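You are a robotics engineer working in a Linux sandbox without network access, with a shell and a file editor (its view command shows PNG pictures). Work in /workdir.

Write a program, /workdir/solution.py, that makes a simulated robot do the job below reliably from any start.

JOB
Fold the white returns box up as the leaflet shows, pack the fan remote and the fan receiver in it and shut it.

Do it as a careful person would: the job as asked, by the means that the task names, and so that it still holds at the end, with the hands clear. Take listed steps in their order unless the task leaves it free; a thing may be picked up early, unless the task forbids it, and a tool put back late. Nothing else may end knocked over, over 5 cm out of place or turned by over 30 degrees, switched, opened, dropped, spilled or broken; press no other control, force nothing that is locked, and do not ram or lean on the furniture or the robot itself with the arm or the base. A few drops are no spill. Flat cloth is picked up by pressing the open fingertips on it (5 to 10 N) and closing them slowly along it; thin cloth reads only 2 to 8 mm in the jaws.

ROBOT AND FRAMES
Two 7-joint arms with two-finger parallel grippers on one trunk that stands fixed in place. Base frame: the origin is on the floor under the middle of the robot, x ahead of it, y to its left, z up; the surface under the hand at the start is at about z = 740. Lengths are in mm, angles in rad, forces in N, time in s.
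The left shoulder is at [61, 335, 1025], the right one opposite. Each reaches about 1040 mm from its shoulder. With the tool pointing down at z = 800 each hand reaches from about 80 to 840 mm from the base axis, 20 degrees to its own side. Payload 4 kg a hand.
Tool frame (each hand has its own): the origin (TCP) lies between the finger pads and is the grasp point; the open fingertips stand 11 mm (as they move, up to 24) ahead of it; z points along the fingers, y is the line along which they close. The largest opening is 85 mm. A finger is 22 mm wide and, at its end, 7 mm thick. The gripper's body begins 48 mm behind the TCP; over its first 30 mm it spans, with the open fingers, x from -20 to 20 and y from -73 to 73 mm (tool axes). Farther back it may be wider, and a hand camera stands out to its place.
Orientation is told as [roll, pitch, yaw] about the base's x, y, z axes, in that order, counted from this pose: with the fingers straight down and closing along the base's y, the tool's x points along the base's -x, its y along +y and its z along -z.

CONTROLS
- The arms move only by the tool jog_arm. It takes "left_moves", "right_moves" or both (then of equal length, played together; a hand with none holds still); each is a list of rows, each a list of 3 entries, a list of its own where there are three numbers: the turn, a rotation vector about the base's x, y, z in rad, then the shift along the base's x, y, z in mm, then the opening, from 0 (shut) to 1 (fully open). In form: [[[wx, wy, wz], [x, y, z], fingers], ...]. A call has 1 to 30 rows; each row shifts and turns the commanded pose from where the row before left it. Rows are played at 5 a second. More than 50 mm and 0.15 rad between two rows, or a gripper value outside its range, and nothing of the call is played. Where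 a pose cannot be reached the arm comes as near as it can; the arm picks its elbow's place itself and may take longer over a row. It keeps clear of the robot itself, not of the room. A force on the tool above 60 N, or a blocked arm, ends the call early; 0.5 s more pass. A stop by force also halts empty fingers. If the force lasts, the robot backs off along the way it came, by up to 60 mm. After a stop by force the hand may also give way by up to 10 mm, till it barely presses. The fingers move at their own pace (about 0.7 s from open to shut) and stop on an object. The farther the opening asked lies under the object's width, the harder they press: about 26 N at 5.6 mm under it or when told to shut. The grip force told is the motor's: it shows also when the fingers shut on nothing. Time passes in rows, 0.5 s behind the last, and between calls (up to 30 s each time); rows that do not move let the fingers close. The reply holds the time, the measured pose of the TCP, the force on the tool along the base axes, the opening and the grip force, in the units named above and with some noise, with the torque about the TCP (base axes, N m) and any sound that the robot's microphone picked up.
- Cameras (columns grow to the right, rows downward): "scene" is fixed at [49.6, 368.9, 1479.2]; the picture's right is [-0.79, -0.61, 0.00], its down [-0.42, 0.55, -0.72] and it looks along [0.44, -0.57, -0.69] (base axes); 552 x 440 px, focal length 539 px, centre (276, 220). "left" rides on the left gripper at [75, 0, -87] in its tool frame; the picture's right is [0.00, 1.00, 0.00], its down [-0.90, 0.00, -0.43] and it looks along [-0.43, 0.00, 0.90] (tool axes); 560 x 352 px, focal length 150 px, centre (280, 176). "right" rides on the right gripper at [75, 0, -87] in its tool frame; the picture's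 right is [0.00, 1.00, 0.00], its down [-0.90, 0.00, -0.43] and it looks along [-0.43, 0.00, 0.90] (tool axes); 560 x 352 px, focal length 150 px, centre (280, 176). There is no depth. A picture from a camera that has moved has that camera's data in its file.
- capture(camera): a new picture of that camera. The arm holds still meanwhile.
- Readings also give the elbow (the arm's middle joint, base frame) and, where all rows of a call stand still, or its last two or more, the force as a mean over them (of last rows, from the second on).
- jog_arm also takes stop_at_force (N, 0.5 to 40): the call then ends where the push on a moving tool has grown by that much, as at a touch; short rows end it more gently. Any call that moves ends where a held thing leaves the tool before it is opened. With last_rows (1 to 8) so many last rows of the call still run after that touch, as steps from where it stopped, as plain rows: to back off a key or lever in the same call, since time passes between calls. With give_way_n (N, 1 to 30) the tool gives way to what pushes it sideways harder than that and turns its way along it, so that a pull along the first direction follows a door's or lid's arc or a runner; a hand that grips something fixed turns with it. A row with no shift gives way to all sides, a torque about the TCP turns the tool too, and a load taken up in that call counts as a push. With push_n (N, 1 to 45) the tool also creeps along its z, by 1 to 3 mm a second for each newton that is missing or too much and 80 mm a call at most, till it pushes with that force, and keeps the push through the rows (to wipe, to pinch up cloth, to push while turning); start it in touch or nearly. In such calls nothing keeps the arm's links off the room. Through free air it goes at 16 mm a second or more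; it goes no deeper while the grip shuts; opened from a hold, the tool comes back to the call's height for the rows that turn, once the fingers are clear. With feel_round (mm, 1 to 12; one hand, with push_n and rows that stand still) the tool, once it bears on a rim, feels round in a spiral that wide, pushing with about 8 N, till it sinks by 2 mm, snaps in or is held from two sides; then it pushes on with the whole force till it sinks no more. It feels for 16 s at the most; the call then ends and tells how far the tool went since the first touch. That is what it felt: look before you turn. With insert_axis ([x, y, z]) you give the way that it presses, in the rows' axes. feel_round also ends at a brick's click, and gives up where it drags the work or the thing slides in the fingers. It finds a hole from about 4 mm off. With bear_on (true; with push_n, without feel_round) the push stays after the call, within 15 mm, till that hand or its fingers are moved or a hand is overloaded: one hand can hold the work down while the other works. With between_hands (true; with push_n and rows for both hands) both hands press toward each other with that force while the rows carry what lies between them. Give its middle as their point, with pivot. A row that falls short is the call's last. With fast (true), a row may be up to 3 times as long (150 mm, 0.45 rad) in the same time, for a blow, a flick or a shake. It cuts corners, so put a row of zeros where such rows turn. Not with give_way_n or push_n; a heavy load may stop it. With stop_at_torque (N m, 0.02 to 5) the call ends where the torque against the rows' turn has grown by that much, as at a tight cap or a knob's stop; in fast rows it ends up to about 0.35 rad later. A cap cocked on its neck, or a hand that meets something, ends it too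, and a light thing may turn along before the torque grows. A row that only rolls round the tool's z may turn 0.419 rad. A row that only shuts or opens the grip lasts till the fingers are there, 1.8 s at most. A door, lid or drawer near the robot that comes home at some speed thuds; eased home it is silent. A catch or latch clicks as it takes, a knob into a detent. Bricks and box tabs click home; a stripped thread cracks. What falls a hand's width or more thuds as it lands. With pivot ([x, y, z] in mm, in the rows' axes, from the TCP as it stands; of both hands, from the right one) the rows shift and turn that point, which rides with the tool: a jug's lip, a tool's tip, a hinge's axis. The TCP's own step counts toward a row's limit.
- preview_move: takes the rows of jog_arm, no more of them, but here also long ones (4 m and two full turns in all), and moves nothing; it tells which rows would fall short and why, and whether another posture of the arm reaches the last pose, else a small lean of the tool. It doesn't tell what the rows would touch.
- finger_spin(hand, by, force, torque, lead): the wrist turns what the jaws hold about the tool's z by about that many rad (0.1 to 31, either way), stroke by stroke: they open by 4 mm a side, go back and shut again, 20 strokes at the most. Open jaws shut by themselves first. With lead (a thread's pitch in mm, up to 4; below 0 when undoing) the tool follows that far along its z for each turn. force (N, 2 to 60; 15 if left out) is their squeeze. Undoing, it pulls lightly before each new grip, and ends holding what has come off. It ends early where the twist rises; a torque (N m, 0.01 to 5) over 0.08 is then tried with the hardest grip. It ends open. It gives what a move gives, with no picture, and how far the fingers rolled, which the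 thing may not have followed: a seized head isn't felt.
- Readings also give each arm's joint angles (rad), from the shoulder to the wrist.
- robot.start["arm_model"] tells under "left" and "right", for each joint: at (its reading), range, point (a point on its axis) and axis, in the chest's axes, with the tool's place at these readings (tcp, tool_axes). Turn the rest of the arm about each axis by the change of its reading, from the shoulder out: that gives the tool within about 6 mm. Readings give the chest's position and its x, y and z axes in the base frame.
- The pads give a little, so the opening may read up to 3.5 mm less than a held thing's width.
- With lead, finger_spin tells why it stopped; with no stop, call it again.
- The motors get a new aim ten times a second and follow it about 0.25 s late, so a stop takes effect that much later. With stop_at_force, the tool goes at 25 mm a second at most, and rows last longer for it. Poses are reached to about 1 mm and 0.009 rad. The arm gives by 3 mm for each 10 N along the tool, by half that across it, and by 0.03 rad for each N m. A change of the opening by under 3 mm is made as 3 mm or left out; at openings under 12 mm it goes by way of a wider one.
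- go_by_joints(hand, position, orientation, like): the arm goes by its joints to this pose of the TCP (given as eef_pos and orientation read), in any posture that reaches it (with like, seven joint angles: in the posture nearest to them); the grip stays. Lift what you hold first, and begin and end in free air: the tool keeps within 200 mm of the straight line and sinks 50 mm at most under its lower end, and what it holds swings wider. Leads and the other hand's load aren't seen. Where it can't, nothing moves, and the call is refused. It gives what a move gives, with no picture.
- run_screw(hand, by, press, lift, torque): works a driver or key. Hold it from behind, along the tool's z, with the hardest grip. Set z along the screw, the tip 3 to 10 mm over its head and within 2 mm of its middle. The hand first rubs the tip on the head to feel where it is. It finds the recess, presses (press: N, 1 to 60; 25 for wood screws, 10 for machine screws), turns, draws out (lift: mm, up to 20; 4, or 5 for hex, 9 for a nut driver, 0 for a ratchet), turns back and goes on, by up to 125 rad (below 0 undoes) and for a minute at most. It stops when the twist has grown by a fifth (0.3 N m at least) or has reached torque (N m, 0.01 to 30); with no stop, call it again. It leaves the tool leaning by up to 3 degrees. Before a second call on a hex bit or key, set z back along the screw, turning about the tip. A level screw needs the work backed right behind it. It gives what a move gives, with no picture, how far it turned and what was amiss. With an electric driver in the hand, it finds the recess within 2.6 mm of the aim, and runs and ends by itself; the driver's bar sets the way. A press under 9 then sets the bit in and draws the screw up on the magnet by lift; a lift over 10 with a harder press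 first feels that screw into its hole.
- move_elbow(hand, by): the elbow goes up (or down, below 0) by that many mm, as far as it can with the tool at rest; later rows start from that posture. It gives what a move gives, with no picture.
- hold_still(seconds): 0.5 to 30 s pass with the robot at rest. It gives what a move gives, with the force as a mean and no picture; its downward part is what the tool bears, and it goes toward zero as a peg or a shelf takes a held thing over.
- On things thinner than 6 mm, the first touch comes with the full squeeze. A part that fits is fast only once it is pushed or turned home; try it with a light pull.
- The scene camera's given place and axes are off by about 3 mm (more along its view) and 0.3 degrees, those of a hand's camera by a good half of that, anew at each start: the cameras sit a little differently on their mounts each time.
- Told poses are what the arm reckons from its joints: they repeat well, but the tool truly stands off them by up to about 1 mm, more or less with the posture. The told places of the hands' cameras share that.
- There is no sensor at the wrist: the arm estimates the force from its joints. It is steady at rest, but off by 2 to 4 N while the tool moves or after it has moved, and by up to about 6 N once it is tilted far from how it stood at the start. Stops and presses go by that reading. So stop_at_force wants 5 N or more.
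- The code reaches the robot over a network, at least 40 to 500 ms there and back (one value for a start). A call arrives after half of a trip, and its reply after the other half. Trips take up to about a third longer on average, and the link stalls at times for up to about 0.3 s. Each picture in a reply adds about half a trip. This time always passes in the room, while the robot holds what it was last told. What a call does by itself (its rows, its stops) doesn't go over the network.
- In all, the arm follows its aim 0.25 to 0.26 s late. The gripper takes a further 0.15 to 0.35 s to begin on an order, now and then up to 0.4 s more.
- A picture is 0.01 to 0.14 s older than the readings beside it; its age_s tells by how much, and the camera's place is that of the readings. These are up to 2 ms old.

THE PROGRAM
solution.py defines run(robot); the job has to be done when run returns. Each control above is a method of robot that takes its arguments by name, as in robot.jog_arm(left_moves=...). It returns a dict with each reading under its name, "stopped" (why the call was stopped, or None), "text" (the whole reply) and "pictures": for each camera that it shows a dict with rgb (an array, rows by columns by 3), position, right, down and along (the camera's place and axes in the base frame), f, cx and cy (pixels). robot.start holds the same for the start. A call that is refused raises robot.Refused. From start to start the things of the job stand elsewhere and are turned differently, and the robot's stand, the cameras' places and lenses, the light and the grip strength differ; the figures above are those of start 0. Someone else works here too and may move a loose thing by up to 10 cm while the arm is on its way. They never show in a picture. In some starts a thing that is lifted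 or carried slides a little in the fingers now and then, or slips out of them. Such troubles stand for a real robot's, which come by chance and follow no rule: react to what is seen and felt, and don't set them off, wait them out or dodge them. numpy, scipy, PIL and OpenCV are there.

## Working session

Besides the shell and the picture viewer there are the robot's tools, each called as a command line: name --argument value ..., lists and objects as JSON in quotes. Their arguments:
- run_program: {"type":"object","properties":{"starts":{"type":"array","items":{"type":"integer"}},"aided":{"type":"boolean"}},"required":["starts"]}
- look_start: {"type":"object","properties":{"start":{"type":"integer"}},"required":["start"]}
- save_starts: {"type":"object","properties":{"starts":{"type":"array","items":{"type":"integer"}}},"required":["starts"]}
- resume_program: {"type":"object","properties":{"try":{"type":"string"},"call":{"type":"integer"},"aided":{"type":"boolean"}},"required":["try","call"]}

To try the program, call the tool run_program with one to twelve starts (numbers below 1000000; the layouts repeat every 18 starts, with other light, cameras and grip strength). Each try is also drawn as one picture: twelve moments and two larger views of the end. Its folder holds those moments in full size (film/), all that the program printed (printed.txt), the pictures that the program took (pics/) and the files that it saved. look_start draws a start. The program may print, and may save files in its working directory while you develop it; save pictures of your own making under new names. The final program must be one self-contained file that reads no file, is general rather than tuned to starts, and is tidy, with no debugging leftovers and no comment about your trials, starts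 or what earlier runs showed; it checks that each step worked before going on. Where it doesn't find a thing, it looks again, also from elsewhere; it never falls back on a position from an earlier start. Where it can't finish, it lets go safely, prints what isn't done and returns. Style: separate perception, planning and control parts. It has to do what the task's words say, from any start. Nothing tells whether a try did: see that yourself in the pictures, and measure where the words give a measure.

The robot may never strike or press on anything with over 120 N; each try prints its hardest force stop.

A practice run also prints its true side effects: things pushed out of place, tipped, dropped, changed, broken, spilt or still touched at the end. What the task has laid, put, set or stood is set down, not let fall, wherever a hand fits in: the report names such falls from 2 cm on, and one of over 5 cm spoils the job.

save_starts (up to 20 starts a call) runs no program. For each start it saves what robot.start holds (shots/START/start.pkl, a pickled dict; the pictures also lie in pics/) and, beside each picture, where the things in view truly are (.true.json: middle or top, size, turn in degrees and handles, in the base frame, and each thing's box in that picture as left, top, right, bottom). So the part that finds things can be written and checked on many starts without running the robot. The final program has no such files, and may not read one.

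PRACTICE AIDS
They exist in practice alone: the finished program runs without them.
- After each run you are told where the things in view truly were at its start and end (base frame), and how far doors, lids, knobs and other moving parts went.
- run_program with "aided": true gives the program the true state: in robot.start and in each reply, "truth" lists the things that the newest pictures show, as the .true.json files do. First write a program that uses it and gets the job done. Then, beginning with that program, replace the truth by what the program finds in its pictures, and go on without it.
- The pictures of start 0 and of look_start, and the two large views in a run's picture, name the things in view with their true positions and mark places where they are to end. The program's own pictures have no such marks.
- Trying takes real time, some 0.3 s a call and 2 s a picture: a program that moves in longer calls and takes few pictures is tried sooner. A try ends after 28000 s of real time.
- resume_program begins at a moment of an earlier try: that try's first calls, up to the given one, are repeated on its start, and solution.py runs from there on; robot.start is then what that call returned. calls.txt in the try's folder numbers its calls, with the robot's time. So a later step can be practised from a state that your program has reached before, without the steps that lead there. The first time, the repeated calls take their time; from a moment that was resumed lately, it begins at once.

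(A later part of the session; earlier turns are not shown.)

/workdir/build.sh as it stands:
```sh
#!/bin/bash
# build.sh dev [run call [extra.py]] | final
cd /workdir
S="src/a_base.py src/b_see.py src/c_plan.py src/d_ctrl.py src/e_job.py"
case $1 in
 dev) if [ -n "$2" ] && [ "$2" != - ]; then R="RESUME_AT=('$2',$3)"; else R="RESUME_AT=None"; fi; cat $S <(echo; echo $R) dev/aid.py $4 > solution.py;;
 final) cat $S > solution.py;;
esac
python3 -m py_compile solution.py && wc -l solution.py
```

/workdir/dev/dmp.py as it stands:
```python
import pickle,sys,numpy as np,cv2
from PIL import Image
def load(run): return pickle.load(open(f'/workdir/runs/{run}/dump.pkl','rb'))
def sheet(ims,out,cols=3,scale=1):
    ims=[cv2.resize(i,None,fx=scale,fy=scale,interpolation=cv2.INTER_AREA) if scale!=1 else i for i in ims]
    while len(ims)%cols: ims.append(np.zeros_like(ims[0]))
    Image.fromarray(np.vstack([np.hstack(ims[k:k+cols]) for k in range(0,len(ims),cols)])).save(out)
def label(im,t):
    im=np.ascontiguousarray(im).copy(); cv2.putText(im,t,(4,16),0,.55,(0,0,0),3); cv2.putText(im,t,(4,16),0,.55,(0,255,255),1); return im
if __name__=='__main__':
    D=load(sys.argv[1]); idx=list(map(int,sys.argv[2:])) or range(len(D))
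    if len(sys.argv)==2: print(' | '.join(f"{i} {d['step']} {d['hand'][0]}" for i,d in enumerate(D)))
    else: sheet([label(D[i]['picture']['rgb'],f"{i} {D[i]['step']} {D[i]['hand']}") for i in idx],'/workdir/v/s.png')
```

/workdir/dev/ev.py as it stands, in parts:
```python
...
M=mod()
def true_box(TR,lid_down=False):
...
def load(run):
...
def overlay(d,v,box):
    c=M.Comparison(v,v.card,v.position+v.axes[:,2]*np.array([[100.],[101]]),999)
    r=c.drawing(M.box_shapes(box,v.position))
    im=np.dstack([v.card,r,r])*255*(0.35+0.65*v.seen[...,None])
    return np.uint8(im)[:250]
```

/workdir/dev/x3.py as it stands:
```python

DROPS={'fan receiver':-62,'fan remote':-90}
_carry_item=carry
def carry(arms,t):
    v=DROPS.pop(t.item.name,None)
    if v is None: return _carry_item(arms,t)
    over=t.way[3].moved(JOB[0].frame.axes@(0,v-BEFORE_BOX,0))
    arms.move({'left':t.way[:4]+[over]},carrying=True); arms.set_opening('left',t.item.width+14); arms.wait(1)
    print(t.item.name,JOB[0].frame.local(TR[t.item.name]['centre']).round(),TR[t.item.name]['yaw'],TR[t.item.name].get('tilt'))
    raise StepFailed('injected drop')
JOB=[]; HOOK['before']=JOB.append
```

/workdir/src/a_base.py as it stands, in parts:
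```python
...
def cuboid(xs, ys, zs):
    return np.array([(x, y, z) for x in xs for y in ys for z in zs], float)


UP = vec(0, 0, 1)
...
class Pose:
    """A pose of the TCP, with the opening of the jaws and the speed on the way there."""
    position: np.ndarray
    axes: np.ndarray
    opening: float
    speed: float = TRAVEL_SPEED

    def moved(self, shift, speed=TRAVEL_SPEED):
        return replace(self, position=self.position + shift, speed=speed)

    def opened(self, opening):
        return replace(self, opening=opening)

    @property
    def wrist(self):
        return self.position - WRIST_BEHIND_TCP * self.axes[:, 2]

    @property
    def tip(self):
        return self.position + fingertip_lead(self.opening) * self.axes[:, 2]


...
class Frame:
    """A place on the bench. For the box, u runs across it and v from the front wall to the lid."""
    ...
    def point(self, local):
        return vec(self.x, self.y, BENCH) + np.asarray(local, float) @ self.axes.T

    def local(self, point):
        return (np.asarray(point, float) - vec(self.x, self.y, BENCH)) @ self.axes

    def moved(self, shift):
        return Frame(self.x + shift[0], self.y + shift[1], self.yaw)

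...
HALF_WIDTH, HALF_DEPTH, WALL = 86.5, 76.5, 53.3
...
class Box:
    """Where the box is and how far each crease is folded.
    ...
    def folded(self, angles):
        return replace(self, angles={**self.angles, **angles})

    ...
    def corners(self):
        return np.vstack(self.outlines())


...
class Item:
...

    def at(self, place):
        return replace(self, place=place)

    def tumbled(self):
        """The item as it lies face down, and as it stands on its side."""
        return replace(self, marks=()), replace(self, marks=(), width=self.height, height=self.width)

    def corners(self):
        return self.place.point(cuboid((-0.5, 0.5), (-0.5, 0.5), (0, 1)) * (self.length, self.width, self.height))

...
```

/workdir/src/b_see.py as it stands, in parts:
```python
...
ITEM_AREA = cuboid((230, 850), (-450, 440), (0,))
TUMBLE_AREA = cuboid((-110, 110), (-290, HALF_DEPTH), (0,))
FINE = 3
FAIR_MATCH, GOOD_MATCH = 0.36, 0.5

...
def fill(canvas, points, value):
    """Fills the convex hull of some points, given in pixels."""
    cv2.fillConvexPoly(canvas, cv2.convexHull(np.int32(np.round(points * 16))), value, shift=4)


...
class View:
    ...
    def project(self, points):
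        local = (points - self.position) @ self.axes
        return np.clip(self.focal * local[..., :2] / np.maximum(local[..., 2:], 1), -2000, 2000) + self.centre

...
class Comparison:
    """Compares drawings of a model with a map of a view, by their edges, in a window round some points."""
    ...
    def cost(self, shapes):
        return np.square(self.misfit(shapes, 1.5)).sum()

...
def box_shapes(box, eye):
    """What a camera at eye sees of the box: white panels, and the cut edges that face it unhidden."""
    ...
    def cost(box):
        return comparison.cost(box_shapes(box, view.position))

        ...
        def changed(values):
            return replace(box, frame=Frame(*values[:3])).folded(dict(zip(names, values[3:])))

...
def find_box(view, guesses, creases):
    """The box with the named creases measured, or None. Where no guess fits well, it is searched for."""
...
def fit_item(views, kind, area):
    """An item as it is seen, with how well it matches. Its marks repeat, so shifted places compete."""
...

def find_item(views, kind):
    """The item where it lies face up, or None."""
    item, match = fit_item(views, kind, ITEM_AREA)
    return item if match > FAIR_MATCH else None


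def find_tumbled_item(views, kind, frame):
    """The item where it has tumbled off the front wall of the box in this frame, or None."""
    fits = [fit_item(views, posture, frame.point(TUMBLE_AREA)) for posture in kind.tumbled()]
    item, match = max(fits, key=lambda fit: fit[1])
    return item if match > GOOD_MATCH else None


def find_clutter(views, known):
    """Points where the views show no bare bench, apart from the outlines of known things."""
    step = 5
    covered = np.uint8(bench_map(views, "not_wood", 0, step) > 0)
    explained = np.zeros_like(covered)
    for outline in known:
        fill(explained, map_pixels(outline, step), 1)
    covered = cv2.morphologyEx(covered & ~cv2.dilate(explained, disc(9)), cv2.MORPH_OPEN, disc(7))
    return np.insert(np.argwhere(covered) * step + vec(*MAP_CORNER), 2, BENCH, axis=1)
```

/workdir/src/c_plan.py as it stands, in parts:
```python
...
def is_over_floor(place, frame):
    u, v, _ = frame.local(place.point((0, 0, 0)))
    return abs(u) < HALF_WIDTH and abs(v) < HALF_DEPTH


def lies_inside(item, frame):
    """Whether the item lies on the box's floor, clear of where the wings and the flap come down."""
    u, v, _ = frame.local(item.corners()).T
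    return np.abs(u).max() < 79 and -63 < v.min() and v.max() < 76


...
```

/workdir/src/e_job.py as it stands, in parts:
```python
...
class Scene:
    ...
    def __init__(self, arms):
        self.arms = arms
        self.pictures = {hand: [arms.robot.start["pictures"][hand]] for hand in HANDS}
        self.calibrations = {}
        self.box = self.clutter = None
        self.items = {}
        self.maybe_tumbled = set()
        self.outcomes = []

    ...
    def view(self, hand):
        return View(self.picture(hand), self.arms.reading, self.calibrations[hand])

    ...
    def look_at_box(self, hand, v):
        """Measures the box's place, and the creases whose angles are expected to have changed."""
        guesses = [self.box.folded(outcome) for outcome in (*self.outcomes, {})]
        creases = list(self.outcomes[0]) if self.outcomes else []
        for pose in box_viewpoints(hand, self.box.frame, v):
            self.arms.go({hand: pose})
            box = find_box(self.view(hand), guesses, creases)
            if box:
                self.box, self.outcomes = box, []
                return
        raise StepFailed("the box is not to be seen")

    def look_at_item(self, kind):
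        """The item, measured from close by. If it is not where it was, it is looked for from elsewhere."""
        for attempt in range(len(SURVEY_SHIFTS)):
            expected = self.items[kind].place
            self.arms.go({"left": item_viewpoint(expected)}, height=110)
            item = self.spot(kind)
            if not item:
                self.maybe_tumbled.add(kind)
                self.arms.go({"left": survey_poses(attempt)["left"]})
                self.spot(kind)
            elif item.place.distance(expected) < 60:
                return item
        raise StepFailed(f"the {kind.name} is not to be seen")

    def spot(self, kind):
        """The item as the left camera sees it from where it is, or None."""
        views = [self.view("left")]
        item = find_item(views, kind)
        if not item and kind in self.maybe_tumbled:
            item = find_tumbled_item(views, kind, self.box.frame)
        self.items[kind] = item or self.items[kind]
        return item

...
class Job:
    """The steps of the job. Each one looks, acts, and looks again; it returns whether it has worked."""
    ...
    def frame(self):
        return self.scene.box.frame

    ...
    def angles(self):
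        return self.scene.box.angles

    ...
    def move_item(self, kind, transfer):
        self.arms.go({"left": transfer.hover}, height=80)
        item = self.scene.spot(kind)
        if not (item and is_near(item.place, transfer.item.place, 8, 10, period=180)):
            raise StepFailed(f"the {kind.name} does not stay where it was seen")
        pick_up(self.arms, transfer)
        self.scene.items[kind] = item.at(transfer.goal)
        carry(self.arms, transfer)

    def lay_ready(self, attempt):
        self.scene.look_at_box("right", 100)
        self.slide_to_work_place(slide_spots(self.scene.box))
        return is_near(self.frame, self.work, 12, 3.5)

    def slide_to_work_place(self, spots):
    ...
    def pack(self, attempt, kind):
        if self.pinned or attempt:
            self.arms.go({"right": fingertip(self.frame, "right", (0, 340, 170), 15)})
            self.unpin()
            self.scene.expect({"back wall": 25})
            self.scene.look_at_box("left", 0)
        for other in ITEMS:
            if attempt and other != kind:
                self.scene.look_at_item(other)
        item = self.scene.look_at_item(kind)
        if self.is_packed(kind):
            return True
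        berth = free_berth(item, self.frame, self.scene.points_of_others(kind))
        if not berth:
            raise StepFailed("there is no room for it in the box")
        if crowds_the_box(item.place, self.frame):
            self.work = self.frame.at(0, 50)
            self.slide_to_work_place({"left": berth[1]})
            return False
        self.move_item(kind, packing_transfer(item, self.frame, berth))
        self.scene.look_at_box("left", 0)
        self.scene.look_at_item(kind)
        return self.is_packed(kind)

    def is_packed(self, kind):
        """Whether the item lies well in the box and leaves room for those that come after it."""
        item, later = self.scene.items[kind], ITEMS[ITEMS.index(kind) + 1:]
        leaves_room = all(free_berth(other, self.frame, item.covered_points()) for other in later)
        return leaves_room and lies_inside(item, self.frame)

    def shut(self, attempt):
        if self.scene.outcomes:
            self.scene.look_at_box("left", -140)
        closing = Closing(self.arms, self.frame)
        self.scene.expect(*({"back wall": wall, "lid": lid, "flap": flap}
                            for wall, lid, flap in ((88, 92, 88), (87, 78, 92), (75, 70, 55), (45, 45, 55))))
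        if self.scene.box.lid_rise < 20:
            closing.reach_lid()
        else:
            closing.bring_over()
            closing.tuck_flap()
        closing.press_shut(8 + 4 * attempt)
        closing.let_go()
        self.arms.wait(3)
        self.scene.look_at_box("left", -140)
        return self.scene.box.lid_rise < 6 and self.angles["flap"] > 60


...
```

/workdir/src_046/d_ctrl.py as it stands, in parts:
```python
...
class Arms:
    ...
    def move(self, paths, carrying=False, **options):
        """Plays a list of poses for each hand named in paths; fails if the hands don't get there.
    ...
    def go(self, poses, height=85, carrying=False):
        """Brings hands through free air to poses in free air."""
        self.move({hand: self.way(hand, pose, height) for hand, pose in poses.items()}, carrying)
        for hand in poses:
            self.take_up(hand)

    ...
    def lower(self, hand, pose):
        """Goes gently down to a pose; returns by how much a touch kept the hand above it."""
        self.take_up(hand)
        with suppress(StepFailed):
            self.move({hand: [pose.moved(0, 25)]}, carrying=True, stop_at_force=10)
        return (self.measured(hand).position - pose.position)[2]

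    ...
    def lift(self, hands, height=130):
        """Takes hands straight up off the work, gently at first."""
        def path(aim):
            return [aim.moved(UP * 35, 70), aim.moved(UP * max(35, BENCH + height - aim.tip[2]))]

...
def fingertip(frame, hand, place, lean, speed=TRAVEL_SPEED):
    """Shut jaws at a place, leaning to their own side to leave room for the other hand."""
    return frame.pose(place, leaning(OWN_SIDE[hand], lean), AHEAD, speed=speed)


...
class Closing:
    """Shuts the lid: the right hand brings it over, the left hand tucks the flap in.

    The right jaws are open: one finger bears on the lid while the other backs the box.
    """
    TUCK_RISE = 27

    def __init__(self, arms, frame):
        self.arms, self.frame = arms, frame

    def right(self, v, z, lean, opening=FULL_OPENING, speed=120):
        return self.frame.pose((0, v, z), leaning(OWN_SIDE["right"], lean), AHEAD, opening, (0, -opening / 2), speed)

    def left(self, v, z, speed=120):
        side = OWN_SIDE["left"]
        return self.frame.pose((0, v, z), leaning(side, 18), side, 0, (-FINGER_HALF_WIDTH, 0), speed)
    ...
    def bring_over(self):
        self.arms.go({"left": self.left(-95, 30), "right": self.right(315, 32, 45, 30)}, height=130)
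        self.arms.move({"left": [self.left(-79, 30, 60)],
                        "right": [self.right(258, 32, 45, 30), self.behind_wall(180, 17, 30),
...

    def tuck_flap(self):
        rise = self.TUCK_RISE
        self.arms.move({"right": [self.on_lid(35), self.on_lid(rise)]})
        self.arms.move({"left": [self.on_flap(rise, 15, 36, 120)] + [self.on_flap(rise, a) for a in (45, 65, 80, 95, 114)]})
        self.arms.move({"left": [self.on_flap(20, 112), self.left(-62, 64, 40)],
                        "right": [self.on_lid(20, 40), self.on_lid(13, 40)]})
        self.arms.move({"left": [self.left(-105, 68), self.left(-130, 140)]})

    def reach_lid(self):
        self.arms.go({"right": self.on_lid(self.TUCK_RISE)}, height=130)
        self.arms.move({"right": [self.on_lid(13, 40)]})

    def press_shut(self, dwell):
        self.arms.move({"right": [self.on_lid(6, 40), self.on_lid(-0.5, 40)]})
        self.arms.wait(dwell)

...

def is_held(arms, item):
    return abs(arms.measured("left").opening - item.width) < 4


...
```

View /workdir/v/s.png

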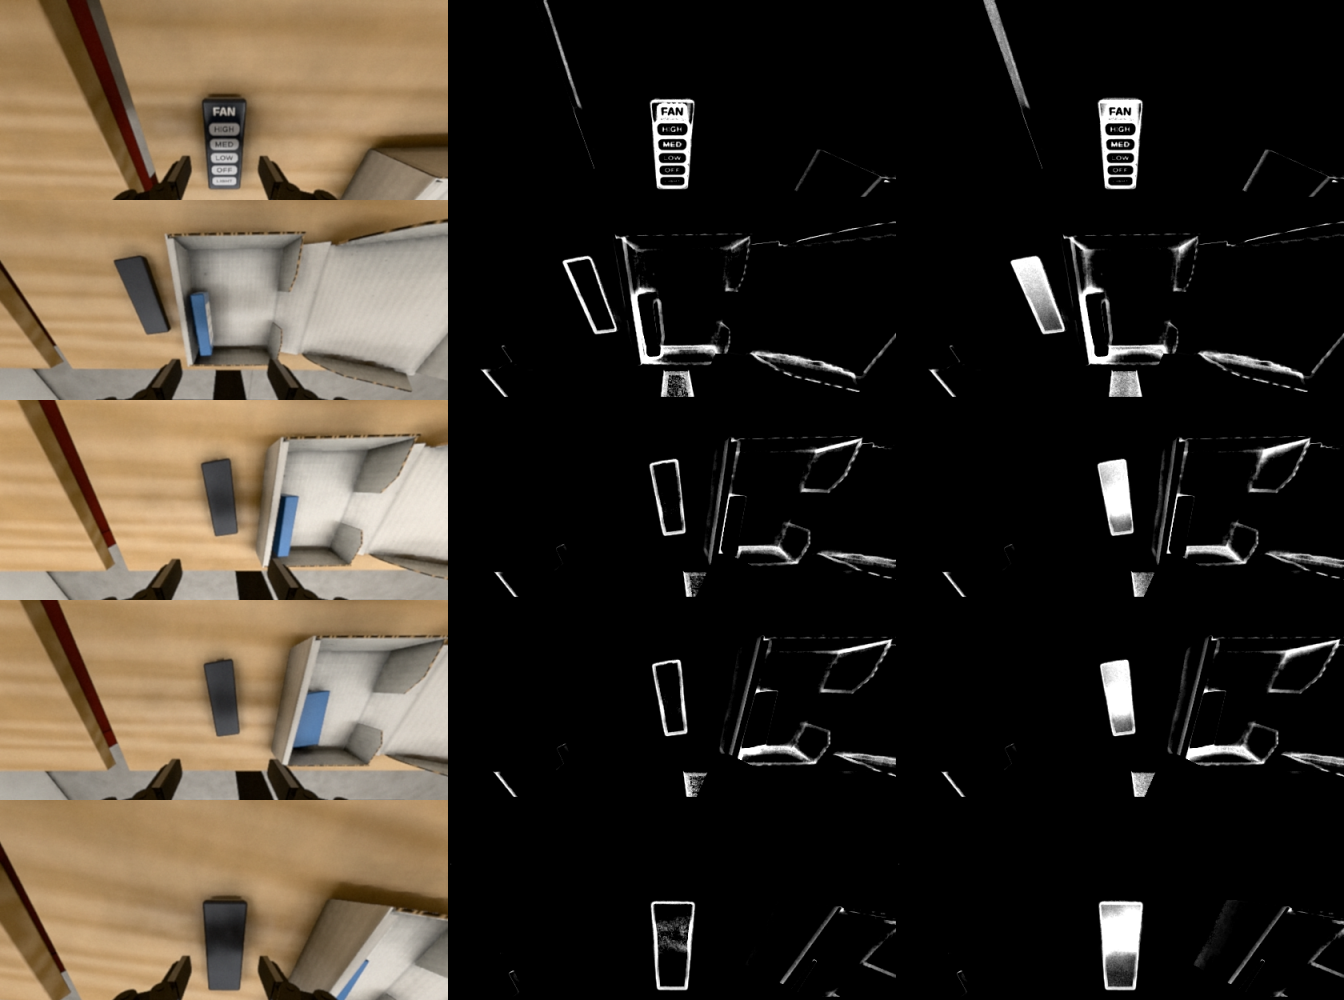

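```bash
cd /workdir && python3 - <<'EOF'
import re
p='src/b_see.py'; s=open(p).read()
a=s.index('def find_item(views, kind):'); b=s.index('def find_clutter')
s=s[:a]+'''def find_item(views, kind, fell_by=None):
    """The item as it lies, or None. One that fell by the box, whose frame is given, may have tumbled."""
    item, match = fit_item(views, kind, ITEM_AREA)
    if fell_by and match < GOOD_MATCH:
        rivals = [fit_item(views, posture, fell_by.point(TUMBLE_AREA)) for posture in kind.tumbled()]
        item, match = max([(item, match), *(fit for fit in rivals if fit[1] > GOOD_MATCH)], key=lambda fit: fit[1])
    return item if match > FAIR_MATCH else None


'''+s[b:]
open(p,'w').write(s)
p='src/e_job.py'; s=open(p).read()
s=s.replace("        self.maybe_tumbled = set()\n","        self.fallen = set()\n")
s=s.replace("                self.maybe_tumbled.add(kind)\n","")
s=s.replace('''        views = [self.view("left")]
        item = find_item(views, kind)
        if not item and kind in self.maybe_tumbled:
            item = find_tumbled_item(views, kind, self.box.frame)
''','''        item = find_item([self.view("left")], kind, self.box.frame if kind in self.fallen else None)
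''')
s=s.replace('''        carry(self.arms, transfer)

''','''        try:
            carry(self.arms, transfer)
        except StepFailed:
            self.scene.fallen.add(kind)
            raise

''')
open(p,'w').write(s)
EOF
grep -n "tumbled\|fallen" src/*.py; ./build.sh dev 043_start19 182 dev/x3.py
```

```text
src/a_base.py:265:    def tumbled(self):
src/b_see.py:344:    """The item as it lies, or None. One that fell by the box, whose frame is given, may have tumbled."""
src/b_see.py:347:        rivals = [fit_item(views, posture, fell_by.point(TUMBLE_AREA)) for posture in kind.tumbled()]
src/e_job.py:18:        self.fallen = set()
src/e_job.py:74:        item = find_item([self.view("left")], kind, self.box.frame if kind in self.fallen else None)
src/e_job.py:194:            self.scene.fallen.add(kind)
1775 solution.py
```

resume_program --try "043_start19" --call 182 --aided true

```text
start 19: the program ran to its end; ended at 628 s after 110 calls; force stops 0; side effects: returns receiver was dropped, not set down; fan receiver was let fall 5 cm into its place; picture: runs/048_start19/film.png
truly, at the start (base frame, mm): white returns box middle [533.0, -245.0, 741.0], turned 145.0 degrees; fan remote middle [580.0, 7.0, 748.0], turned -75.0 degrees; white returns box inside top [532.0, -246.0, 743.0], turned 145.0 degrees; fan receiver middle [406.0, 124.0, 749.0], turned -164.0 degrees; white returns box right front ear middle [498.0, -96.0, 741.0], turned to -0.0 degrees (shut 90.0, open 0.0); white returns box back wall middle [475.0, -330.0, 741.0], turned to -0.0 degrees (shut 90.0, open 0.0); white returns box right back ear middle [382.0, -265.0, 741.0], turned to 0.0 degrees (shut 90.0, open 0.0); white returns box inner wall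 middle [626.0, -111.0, 741.0], turned to -0.0 degrees (shut 90.0, open 0.0); white returns box right side middle [440.0, -180.0, 741.0], turned to -0.0 degrees (shut 90.0, open 0.0); white returns box wall top middle [609.0, -135.0, 741.0], turned to -0.0 degrees (shut 90.0, open 0.0); white returns box lid middle [419.0, -410.0, 741.0], turned to 0.0 degrees (shut 90.0, open 0.0); white returns box right lid wing middle [333.0, -355.0, 741.0], turned to 0.0 degrees (shut 90.0, open 0.0); white returns box left back ear middle [568.0, -393.0, 741.0], turned to 0.0 degrees (shut 90.0, open 0.0); white returns box front wall middle [592.0, -160.0, 741.0], turned to -0.0 degrees (shut 90.0, open 0.0); white returns box left side middle [627.0, -309.0, 741.0], turned to -0.0 degrees (shut 90.0, open 0.0); white returns box left lid wing middle [502.0, -471.0, 741.0], turned to 0.0 degrees (shut 90.0, open 0.0)
truly, at the end (base frame, mm): white returns box middle [487.0, -32.0, 741.0], turned -179.0 degrees; fan remote middle [496.0, -18.0, 751.0], turned 91.0 degrees; white returns box inside top [487.0, -34.0, 743.0], turned -179.0 degrees; fan receiver middle [464.0, 19.0, 768.0], turned 86.0 degrees; white returns box lid middle [488.0, -125.0, 853.0], turned to 52.2 degrees (shut 90.0, open 0.0); white returns box lid flap middle [488.0, -90.0, 934.0], turned to 43.7 degrees (shut 90.0, open 0.0); white returns box wall top middle [485.0, 42.0, 795.0], turned to 84.6 degrees (shut 90.0, open 0.0); white returns box right lid wing middle [406.0, -106.0, 851.0], turned to 89.4 degrees (shut 90.0, open 0.0); white returns box left lid wing middle [570.0, -103.0, 851.0], turned to 89.4 degrees (shut 90.0, open 0.0); white returns box front wall middle [485.0, 45.0,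 768.0], turned to 89.5 degrees (shut 90.0, open 0.0); white returns box back wall middle [488.0, -125.0, 762.0], turned to 51.3 degrees (shut 90.0, open 0.0); white returns box right back ear middle [431.0, -107.0, 768.0], turned to 88.3 degrees (shut 90.0, open 0.0); white returns box left back ear middle [546.0, -105.0, 768.0], turned to 88.3 degrees (shut 90.0, open 0.0); white returns box right side middle [400.0, -34.0, 768.0], turned to 89.1 degrees (shut 90.0, open 0.0); white returns box left side middle [573.0, -30.0, 768.0], turned to 89.1 degrees (shut 90.0, open 0.0); box leaflet middle [827.0, -448.0, 873.0], turned -108.0 degrees
truly, parts that move: white returns box right front ear turns from 90 (shut) to 0 (open) degrees: -0 at the start, -0 to -0 on the way, -0 at the end; white returns box back wall turns from 90 (shut) to 0 (open) degrees: -0 at the start, -0 to 90.5 on the way, 51.3 at the end; white returns box right back ear turns from 90 (shut) to 0 (open) degrees: 0 at the start, 0 to 90 on the way, 88.3 at the end; white returns box inner wall turns from 90 (shut) to 0 (open) degrees: -0 at the start, -0 to 94.6 on the way, 94.6 at the end; white returns box right side turns from 90 (shut) to 0 (open) degrees: -0 at the start, -0 to 89.1 on the way, 89.1 at the end; white returns box wall top turns from 90 (shut) to 0 (open) degrees: -0 at the start, -0 to 84.7 on the way, 84.6 at the end; white returns box lid turns from 90 (shut) to 0 (open) degrees: 0 at the start, 0 to 86.2 on the way, 52.2 at the end; white returns box right lid wing turns from 90 (shut) to 0 (open) degrees: 0 at the start, 0 to 89.7 on the way, 89.4 at the end
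fan receiver [ 22. -46.  28.] 78.0 90
  failed: injected drop
retry pack fan receiver 0 # 196
fan remote [   5. -131.    8.] 84.0 180
  failed: injected drop
retry pack fan remote 0 # 220
retry pack fan remote 1 # 238
  failed: the fan remote does not stay where it was seen
retry pack fan remote 2 # 247
retry shut  0 # 284
The box is folded, packed and shut.
real 742 angles B=0 FRONT=90 WT=85 IW=95 BW=51 LID=52 FLAP=44 FS=89 FW=89 FBE=88 FFE=90 NS=89 NW=89 NBE=88 NFE=0
```

```bash
cd /workdir && awk '/STEP pack fan remote try1/,0' runs/048_start19/log.txt | grep -v "^   #.* go $" | cut -c1-170; python3 dev/dmp.py 048_start19
```

```text
STEP pack fan remote try1 #223 t469
   [10] box 482.4 14.2 181.1 m0.73 BW=25 | err -0.1 0.3 -0.2 FFE+88 NFE+89 (0.6s)
   [11] item fan receiver w50 marks1 m0.09 (441 96 265) | err -17.9 36.5 -88.9
   [11] item fan receiver w50 marks0 m0.36 (442 75 357) | err -17.3 14.6 3.0
   [11] item fan receiver w18 marks0 m0.63 (460 62 356) | err 0.6 1.6 2.2
   [12] item fan remote w45 marks6 m0.39 (475 140 355) | err 0.1 -4.6 0.6
   [12] item fan remote w45 marks0 m0.58 (475 140 174) | err 0.0 -5.1 -0.2
   [12] item fan remote w17 marks0 m0.51 (441 80 181) | err -33.6 -65.1 7.4
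   #231 t484 go FFE=90
   [13] item fan remote w45 marks6 m0.40 (475 145 354) | err -0.4 -0.4 -0.3
   [13] item fan remote w45 marks0 m0.77 (474 144 354) | err -0.7 -0.6 -0.3
   [13] item fan remote w17 marks0 m0.35 (472 85 181) | err -2.9 -60.2 6.7
   #234 t493 slide_card l:e(3 3 9) F(-3 9 16) 
   #235 t495 lift 
   [14] box 487.5 -36.2 181.1 m0.75  | err 1.0 -2.2 0.0 NFE+89 (0.5s)
  -> False
STEP pack fan remote try2 #238 t499
   [15] box 486.9 -33.7 180.9 m0.74 BW=26 | err 0.3 0.3 -0.1 NFE+89 (1.0s)
   [16] item fan receiver w50 marks1 m0.01 (573 16 180) | err 108.7 0.1 5.0
   [16] item fan receiver w50 marks0 m0.39 (469 21 356) | err 4.8 4.8 1.4
   [16] item fan receiver w18 marks0 m0.54 (463 16 356) | err -0.9 -0.2 1.4
   [17] item fan remote w45 marks6 m0.46 (475 145 354) | err 0.3 0.0 -0.0
   [17] item fan remote w45 marks0 m0.83 (474 145 354) | err -0.9 -0.0 0.1
   [17] item fan remote w17 marks0 m0.31 (452 33 182) | err -23.1 -111.7 7.9
   [18] item fan remote w45 marks6 m0.26 (455 147 354) | err -20.0 2.0 -0.0
   [18] item fan remote w45 marks0 m0.48 (473 145 354) | err -1.6 0.1 -0.0
   [18] item fan remote w17 marks0 m0.41 (486 151 354) | err 11.1 6.2 -0.0
  failed: the fan remote does not stay where it was seen
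  -> None
   #248 t521 set_opening 
   #249 t523 lift 
   #250 t524 lift 
STEP pack fan remote try3 #250 t524
   [19] box 487.0 -33.6 181.0 m0.75 BW=26 | err 0.5 0.5 -0.1 NFE+89 (0.8s)
   [20] item fan receiver w50 marks1 m0.00 (574 24 179) | err 109.6 7.7 3.5
   [20] item fan receiver w50 marks0 m0.39 (468 29 356) | err 4.5 13.1 1.4
   [20] item fan receiver w18 marks0 m0.62 (464 17 356) | err -0.3 1.2 1.3
   [21] item fan remote w45 marks6 m0.47 (475 145 354) | err 0.2 0.2 0.1
   [21] item fan remote w45 marks0 m0.84 (474 145 354) | err -0.7 0.1 0.3
   [21] item fan remote w17 marks0 m0.28 (429 33 182) | err -46.1 -112.3 8.3
   [22] item fan remote w45 marks6 m0.26 (478 145 354) | err 3.3 0.0 0.2
   [22] item fan remote w45 marks0 m0.53 (474 146 355) | err -1.2 1.4 1.2
   [22] item fan remote w17 marks0 m-0.00 (437 44 233) | err -38.4 -101.0 58.7
   #260 t543 pick_up 
   #261 t544 lower 
   #262 t546 set_opening 
   #263 t549 carry 
   #264 t552 lower 
   #265 t554 set_opening 
   #266 t555 lift 
   [23] box 486.6 -33.9 180.9 m0.74  | err 0.1 0.1 -0.1 NFE+89 (0.3s)
   [24] item fan remote w45 marks6 m0.36 (459 21 176) | err -38.0 40.5 -5.5
   [24] item fan remote w45 marks0 m1.04 (497 -18 180) | err -0.1 1.2 -0.7
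   [24] item fan remote w17 marks0 m0.33 (427 -52 268) | err -70.1 -33.4 86.9
  -> True
STEP shut  try0 #270 t559
   #272 t568 bring_over BW=55 LID=8
   #273 t570 bring_over BW=90 LID=33 FBE=90 NBE=90
   #274 t573 bring_over LID=44
   #275 t574 tuck_flap LID=58
   #276 t576 tuck_flap BW=85 LID=69 FLAP=106
   #277 t578 tuck_flap r:e(1 1 5) F(-4 -2 8) BW=88 LID=74
   #278 t579 tuck_flap r:e(1 0 4) F(-3 -1 8) FLAP=96
   #279 t580 press_shut r:e(2 9 18) F(-9 4 30) BW=86 LID=77 FLAP=93
   #281 t592 let_go FLAP=91
   [25] box 486.0 -34.8 181.1 m0.66 BW=90 LID=72 FLAP=102 | err -0.6 -1.6 -0.1 BW+4 LID-4 FLAP+11 NFE+89 (4.4s)
  -> False
STEP shut  try1 #284 t599
   #285 t606 go BW=85 LID=68 FLAP=56
   #286 t606 reach_lid BW=90 LID=76
   #287 t608 press_shut r:e(0 1 3) F(-2 0 5) LID=86 FLAP=34
   #289 t623 let_go BW=51 LID=52 FLAP=44 FBE=88 NBE=88
   [26] box 486.6 -32.6 181.1 m0.54 BW=75 LID=101 FLAP=138 | err 0.1 -0.7 -0.1 BW+23 LID+49 FLAP+94 NFE+89 (5.1s)
  -> True
0 pack fan receiver l | 1 pack fan receiver l | 2 pack fan receiver l | 3 pack fan receiver l | 4 pack fan receiver l | 5 pack fan receiver l | 6 pack fan receiver l | 7 pack fan receiver l | 8 pack fan remote l | 9 pack fan remote l | 10 pack fan remote l | 11 pack fan remote l | 12 pack fan remote l | 13 pack fan remote l | 14 pack fan remote r | 15 pack fan remote l | 16 pack fan remote l | 17 pack fan remote l | 18 pack fan remote l | 19 pack fan remote l | 20 pack fan remote l | 21 pack fan remote l | 22 pack fan remote l | 23 pack fan remote l | 24 pack fan remote l | 25 shut  l | 26 shut  l
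```

View /workdir/runs/048_start19/film.png

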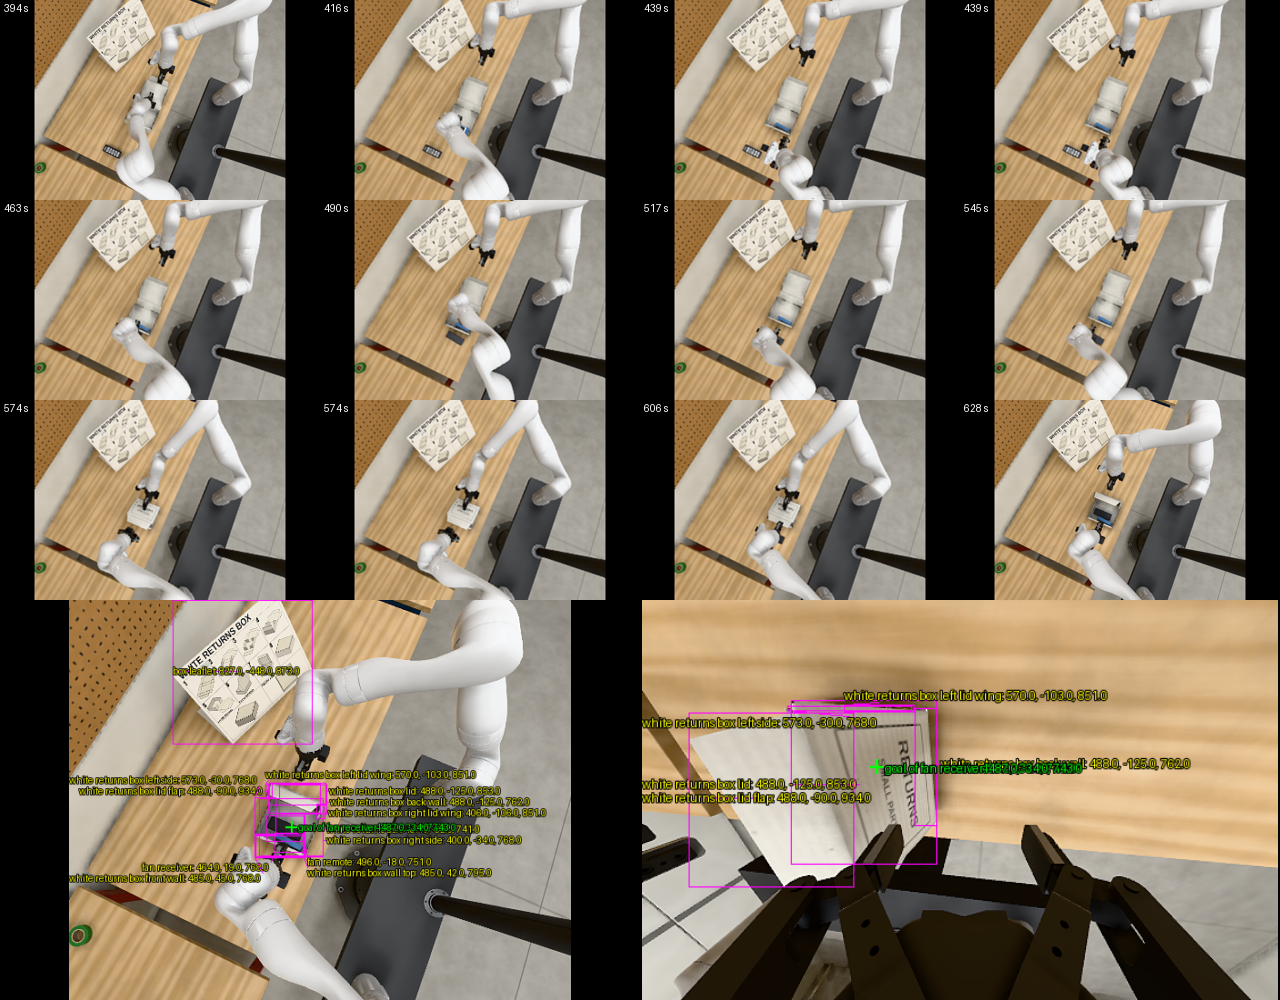

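```bash
cd /workdir && cat > dev/v22.py <<'EOF'
import sys; sys.path.insert(0,'/workdir/dev')
from ev import *
D=load('048_start19'); ims=[]
for i in (25,26):
    d=D[i]; v=view(d); f=d['found']; fb=M.Box(M.Frame(*f[0]),*f[1:]); tb=true_box(d['truth']); tb=fb.folded({k:tb.angles[k] for k in('back wall','lid','flap')})
    ims+=[d['picture']['rgb'][:250],overlay(d,v,fb),overlay(d,v,tb)]
    c=M.Comparison(v,v.card,tb.corners(),60)
    for b in (fb,tb): s=M.box_shapes(b,v.position); print(i,c.cost(s),c.match(s))
sheet(ims,'/workdir/v/s.png',3,1.1)
EOF
python3 dev/v22.py
```

```text
25 124.92917 0.6579069
25 152.79262 0.44386798
26 303.16364 0.53837794
26 336.71796 0.4329543
```

View /workdir/v/s.png

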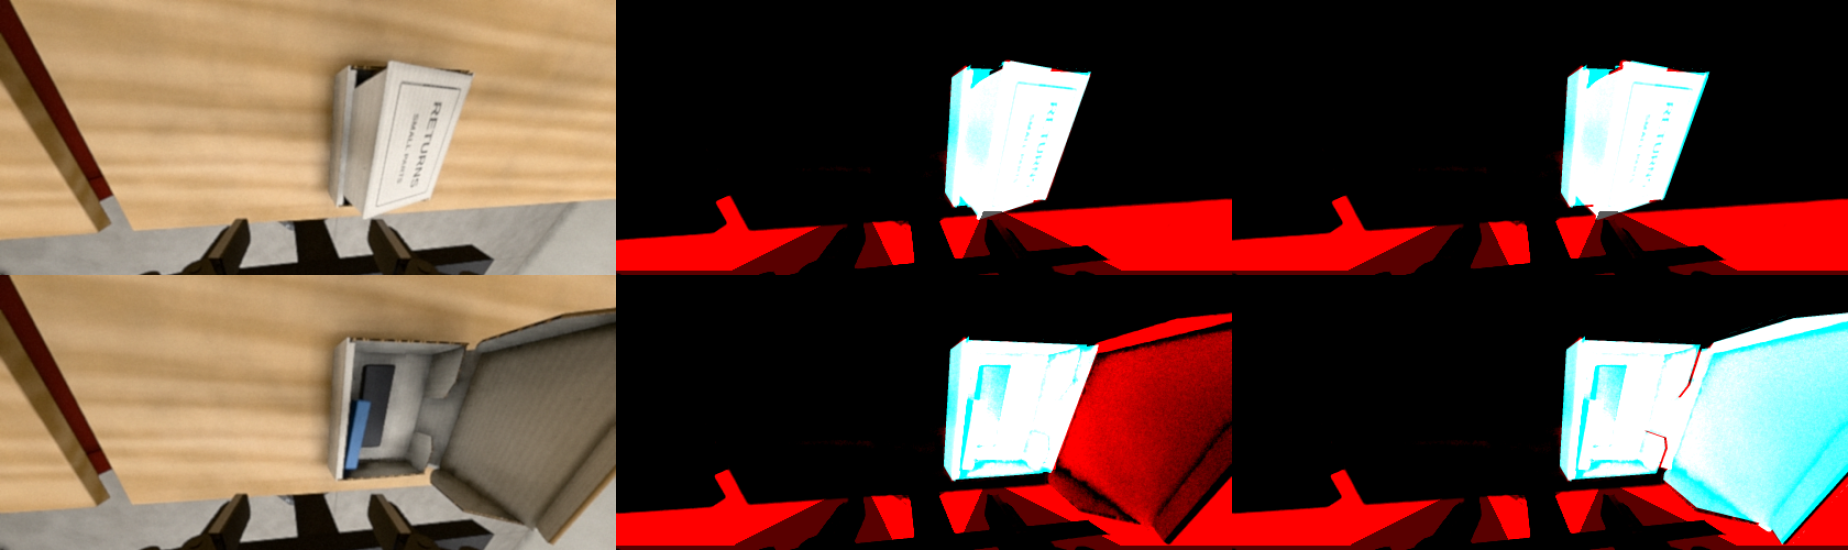

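```bash
cd /workdir && cp -r src src_048 && grep -h "LID=.*FLAP=.*err" runs/043_start*/log.txt runs/044*/log.txt | cut -c1-120 && python3 - <<'EOF'
p='src/b_see.py'; s=open(p).read()
s=s.replace("FAIR_MATCH, GOOD_MATCH = 0.36, 0.5","FAIR_MATCH, GOOD_MATCH = 0.36, 0.45")
s=s.replace('''def find_clutter(''','''def shows_contents(view, frame):
    """Whether the receiver's blue is to be seen through the top of the box in this frame."""
    opening = np.zeros_like(view.blue)
    fill(opening, view.project(frame.point(cuboid((-HALF_WIDTH, HALF_WIDTH), (-HALF_DEPTH, HALF_DEPTH), (WALL,)))), 1)
    return (view.blue * view.seen * opening).sum() > 0.005 * opening.sum()


def find_clutter(''')
open(p,'w').write(s)

p='src/d_ctrl.py'; s=open(p).read()
a=s.index("    def reach_lid(self):"); b=s.index("    def press_shut(")
s=s[:a]+s[b:]
s=s.replace('''    TUCK_RISE = 27

''','''
''').replace("        rise = self.TUCK_RISE\n","        rise = 27\n")
s=s.replace('''def is_held(arms, item):''','''def lay_flat(arms, item, frame):
    """Tips an item that stands on its side in the box toward the middle, by dragging its top."""
    u, v, _ = frame.local(item.place.point((0, 0, 0)))
    inward = -np.sign(v)
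    top = fingertip(frame, "left", (u, v + 7 * inward, item.height), 0)
    arms.go({"left": top.moved(UP * 20)})
    arms.lower("left", top)
    arms.move({"left": [top.moved(frame.axes @ (0, 30 * inward, -6), 30)]})
    arms.lift(["left"])


def is_held(arms, item):''')
open(p,'w').write(s)

p='src/e_job.py'; s=open(p).read()
s=s.replace('''        """Measures the box's place, and the creases whose angles are expected to have changed."""''',
'''        """Measures the box's place and the creases that are expected to have changed; returns the view."""''')
s=s.replace('''            box = find_box(self.view(hand), guesses, creases)
            if box:
                self.box, self.outcomes = box, []
                return
''','''            view = self.view(hand)
            box = find_box(view, guesses, creases)
            if box:
                self.box, self.outcomes = box, []
                return view
''')
s=s.replace('''        if self.scene.box.lid_rise < 20:
            closing.reach_lid()
        else:
            closing.bring_over()
            closing.tuck_flap()
''','''        closing.bring_over()
        closing.tuck_flap()
''')
s=s.replace('''        self.scene.look_at_box("left", -140)
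        return self.scene.box.lid_rise < 6 and self.angles["flap"] > 60''','''        view = self.scene.look_at_box("left", -140)
        return self.scene.box.lid_rise < 6 and self.angles["flap"] > 60 and not shows_contents(view, self.frame)''')
s=s.replace('''        if self.is_packed(kind):
            return True
        berth''','''        if self.is_packed(kind):
            return True
        if item.stands_on_side and is_over_floor(item.place, self.frame):
            lay_flat(self.arms, item, self.frame)
            return False
        berth''')
s=s.replace('''    """Whether the item lies on the box's floor''','''XX''')
open(p,'w').write(s)

p='src/c_plan.py'; s=open(p).read()
s=s.replace('''    """Whether the item lies on the box's floor, clear of where the wings and the flap come down."""
    u, v, _ = frame.local(item.corners()).T
    return np.abs(u).max() < 79 and -63 < v.min() and v.max() < 76''','''    """Whether the item lies flat on the box's floor, clear of where the wings and the flap come down."""
    u, v, _ = frame.local(item.corners()).T
    return not item.stands_on_side and np.abs(u).max() < 79 and -63 < v.min() and v.max() < 76''')
open(p,'w').write(s)
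p='src/a_base.py'; s=open(p).read()
s=s.replace('''    def at(self, place):
        return replace(self, place=place)
''','''    @property
    def stands_on_side(self):
        return self.height > self.width

    def at(self, place):
        return replace(self, place=place)
''')
open(p,'w').write(s)
EOF
cat > dev/v23.py <<'EOF'
import sys; sys.path.insert(0,'/workdir/dev')
from ev import *
import glob,os
for r in sorted(glob.glob('/workdir/runs/04[348]_start*')):
    r=os.path.basename(r); D=load(r); out=r
    for i,d in enumerate(D):
        if 'found' in d and (d['step'].startswith('shut') or d['step'].startswith('pack fan rem')) and d['hand']=='left':
            v=view(d); fr=M.Frame(*d['found'][0]); o=np.zeros_like(v.blue)
            M.fill(o,v.project(fr.point(M.cuboid((-86,86),(-76,76),(53,)))),1)
            out+=f" {d['step'][:4]}:{(v.blue*v.seen*o).sum()/o.sum():.4f}"
    print(out)
EOF
python3 dev/v23.py
```

```text
   [43] box 481.9 4.6 179.7 m0.57 BW=91 LID=85 FLAP=88 | err -0.7 -3.6 -0.1 LID-6 (5.5s)
   [43] box 478.3 14.2 180.4 m0.60 BW=90 LID=90 FLAP=88 | err -2.7 -0.8 -0.3  (5.7s)
   [44] box 461.4 -3.3 183.8 m0.65 BW=91 LID=96 FLAP=88 | err -0.4 -1.5 0.0 BW+3 LID+4 (5.5s)
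   [43] box 403.0 8.6 182.3 m0.54 BW=89 LID=90 FLAP=88 | err -2.8 -2.6 0.0  (5.4s)
   [43] box 402.9 8.5 182.3 m0.52 BW=90 LID=85 FLAP=88 | err -3.0 -2.7 0.1 LID-8 (5.6s)
   [47] box 448.2 9.0 181.3 m0.65 BW=89 LID=90 FLAP=88 | err -2.7 -2.2 -0.2  (5.4s)
   [44] box 483.2 7.8 182.5 m0.58 BW=90 LID=86 FLAP=153 | err -2.1 -0.7 0.3 LID-6 FLAP+66 (5.6s)
   [41] box 435.0 7.9 183.7 m0.52 BW=90 LID=97 FLAP=88 | err -1.8 -1.8 0.0 LID+4 (5.2s)
   [41] box 435.0 7.9 183.7 m0.52 BW=90 LID=97 FLAP=88 | err -1.8 -1.8 -0.0 LID+4 (7.2s)
   [43] box 421.0 14.2 182.2 m0.55 BW=91 LID=93 FLAP=88 | err -2.8 -1.1 -0.1 BW+3 NBE+3 (5.5s)
   [42] box 476.2 15.0 181.6 m0.54 BW=92 LID=99 FLAP=88 | err -3.5 -1.0 -0.3 BW+5 LID+6 (4.8s)
   [42] box 476.4 14.8 181.7 m0.54 BW=92 LID=101 FLAP=70 | err -3.3 -1.3 -0.2 BW+5 LID+8 FLAP-17 (6.2s)
   [13] box 454.1 -43.7 181.2 m0.59 BW=90 LID=97 FLAP=107 | err -1.9 -1.2 0.4 LID+5 FLAP+19 (5.4s)
043_start18 pack:0.0930 shut:0.0000
043_start19 pack:0.0932 shut:0.0000
043_start20 pack:0.0653 pack:0.0833 shut:0.0000
043_start22 pack:0.1168 shut:0.0000
043_start27 pack:0.0945 shut:0.0000
043_start28 pack:0.0881 shut:0.0000
043_start30 pack:0.1159 shut:0.0000
043_start31 pack:0.0679 pack:0.0709
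043_start33 pack:0.1080 shut:0.0000
043_start34 pack:0.0880 shut:0.0000
044_start31 pack:0.0681 pack:0.0677 pack:0.0882 shut:0.0001
048_start19 pack:0.0755 pack:0.0785 pack:0.0776 pack:0.1217 shut:0.0000 shut:0.1195
```

```bash
cd /workdir && cat dev/x3.py > dev/x4.py && cat >> dev/x4.py <<'EOF'
_shut=Job.shut
def shut(s,attempt):
    return _shut(s,attempt) and attempt>0
Job.shut=shut
EOF
./build.sh dev 043_start19 182 dev/x4.py
```

```text
1797 solution.py
```

resume_program --try "043_start19" --call 182 --aided true

```text
start 19: the program ran to its end; ended at 654 s after 115 calls; force stops 0; side effects: returns receiver was dropped, not set down; fan receiver was let fall 5 cm into its place; picture: runs/049_start19/film.png
truly, at the start (base frame, mm): white returns box middle [533.0, -245.0, 741.0], turned 145.0 degrees; fan remote middle [580.0, 7.0, 748.0], turned -75.0 degrees; white returns box inside top [532.0, -246.0, 743.0], turned 145.0 degrees; fan receiver middle [406.0, 124.0, 749.0], turned -164.0 degrees; white returns box right front ear middle [498.0, -96.0, 741.0], turned to -0.0 degrees (shut 90.0, open 0.0); white returns box back wall middle [475.0, -330.0, 741.0], turned to -0.0 degrees (shut 90.0, open 0.0); white returns box right back ear middle [382.0, -265.0, 741.0], turned to 0.0 degrees (shut 90.0, open 0.0); white returns box inner wall middle [626.0, -111.0, 741.0], turned to -0.0 degrees (shut 90.0, open 0.0); white returns box right side middle [440.0, -180.0, 741.0], turned to -0.0 degrees (shut 90.0, open 0.0); white returns box wall top middle [609.0, -135.0, 741.0], turned to -0.0 degrees (shut 90.0, open 0.0); white returns box lid middle [419.0, -410.0, 741.0], turned to 0.0 degrees (shut 90.0,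 open 0.0); white returns box right lid wing middle [333.0, -355.0, 741.0], turned to 0.0 degrees (shut 90.0, open 0.0); white returns box left back ear middle [568.0, -393.0, 741.0], turned to 0.0 degrees (shut 90.0, open 0.0); white returns box front wall middle [592.0, -160.0, 741.0], turned to -0.0 degrees (shut 90.0, open 0.0); white returns box left side middle [627.0, -309.0, 741.0], turned to -0.0 degrees (shut 90.0, open 0.0); white returns box left lid wing middle [502.0, -471.0, 741.0], turned to 0.0 degrees (shut 90.0, open 0.0)
truly, at the end (base frame, mm): white returns box wall top middle [483.0, 42.0, 795.0], turned to 84.7 degrees (shut 90.0, open 0.0); white returns box front wall middle [483.0, 46.0, 768.0], turned to 89.5 degrees (shut 90.0, open 0.0); white returns box lid flap middle [483.0, 34.0, 773.0], turned to 87.4 degrees (shut 90.0, open 0.0); white returns box inner wall middle [483.0, 38.0, 769.0], turned to 94.5 degrees (shut 90.0, open 0.0); white returns box back wall middle [485.0, -109.0, 768.0], turned to 87.6 degrees (shut 90.0, open 0.0); white returns box lid middle [484.0, -38.0, 795.0], turned to 92.3 degrees (shut 90.0, open 0.0); white returns box right lid wing middle [402.0, -36.0, 774.0], turned to 89.3 degrees (shut 90.0, open 0.0); white returns box right side middle [397.0, -33.0, 768.0], turned to 89.3 degrees (shut 90.0, open 0.0); white returns box left lid wing middle [566.0, -34.0, 774.0], turned to 89.3 degrees (shut 90.0, open 0.0); white returns box left side middle [571.0, -30.0, 768.0], turned to 89.3 degrees (shut 90.0, open 0.0); box leaflet middle [827.0, -448.0, 873.0], turned -108.0 degrees
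truly, parts that move: white returns box right front ear turns from 90 (shut) to 0 (open) degrees: -0 at the start, -0 to -0 on the way, -0 at the end; white returns box back wall turns from 90 (shut) to 0 (open) degrees: -0 at the start, -0 to 90.5 on the way, 87.6 at the end; white returns box right back ear turns from 90 (shut) to 0 (open) degrees: 0 at the start, 0 to 90.1 on the way, 89.5 at the end; white returns box inner wall turns from 90 (shut) to 0 (open) degrees: -0 at the start, -0 to 94.5 on the way, 94.5 at the end; white returns box right side turns from 90 (shut) to 0 (open) degrees: -0 at the start, -0 to 89.3 on the way, 89.3 at the end; white returns box wall top turns from 90 (shut) to 0 (open) degrees: -0 at the start, -0 to 84.7 on the way, 84.7 at the end; white returns box lid turns from 90 (shut) to 0 (open) degrees: 0 at the start, 0 to 92.3 on the way, 92.3 at the end; white returns box right lid wing turns from 90 (shut) to 0 (open) degrees: 0 at the start, 0 to 89.7 on the way, 89.3 at the end
fan receiver [ 21. -47.  28.] 86.0 90
  failed: injected drop
retry pack fan receiver 0 # 196
retry pack fan receiver 1 # 214
fan remote [   1. -137.    8.] 105.0 180
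  failed: injected drop
retry pack fan remote 0 # 231
retry pack fan remote 1 # 249
retry shut  0 # 283
The box is folded, packed and shut.
real 892 angles B=0 FRONT=90 WT=85 IW=94 BW=88 LID=92 FLAP=87 FS=89 FW=89 FBE=90 FFE=90 NS=89 NW=89 NBE=90 NFE=0
```

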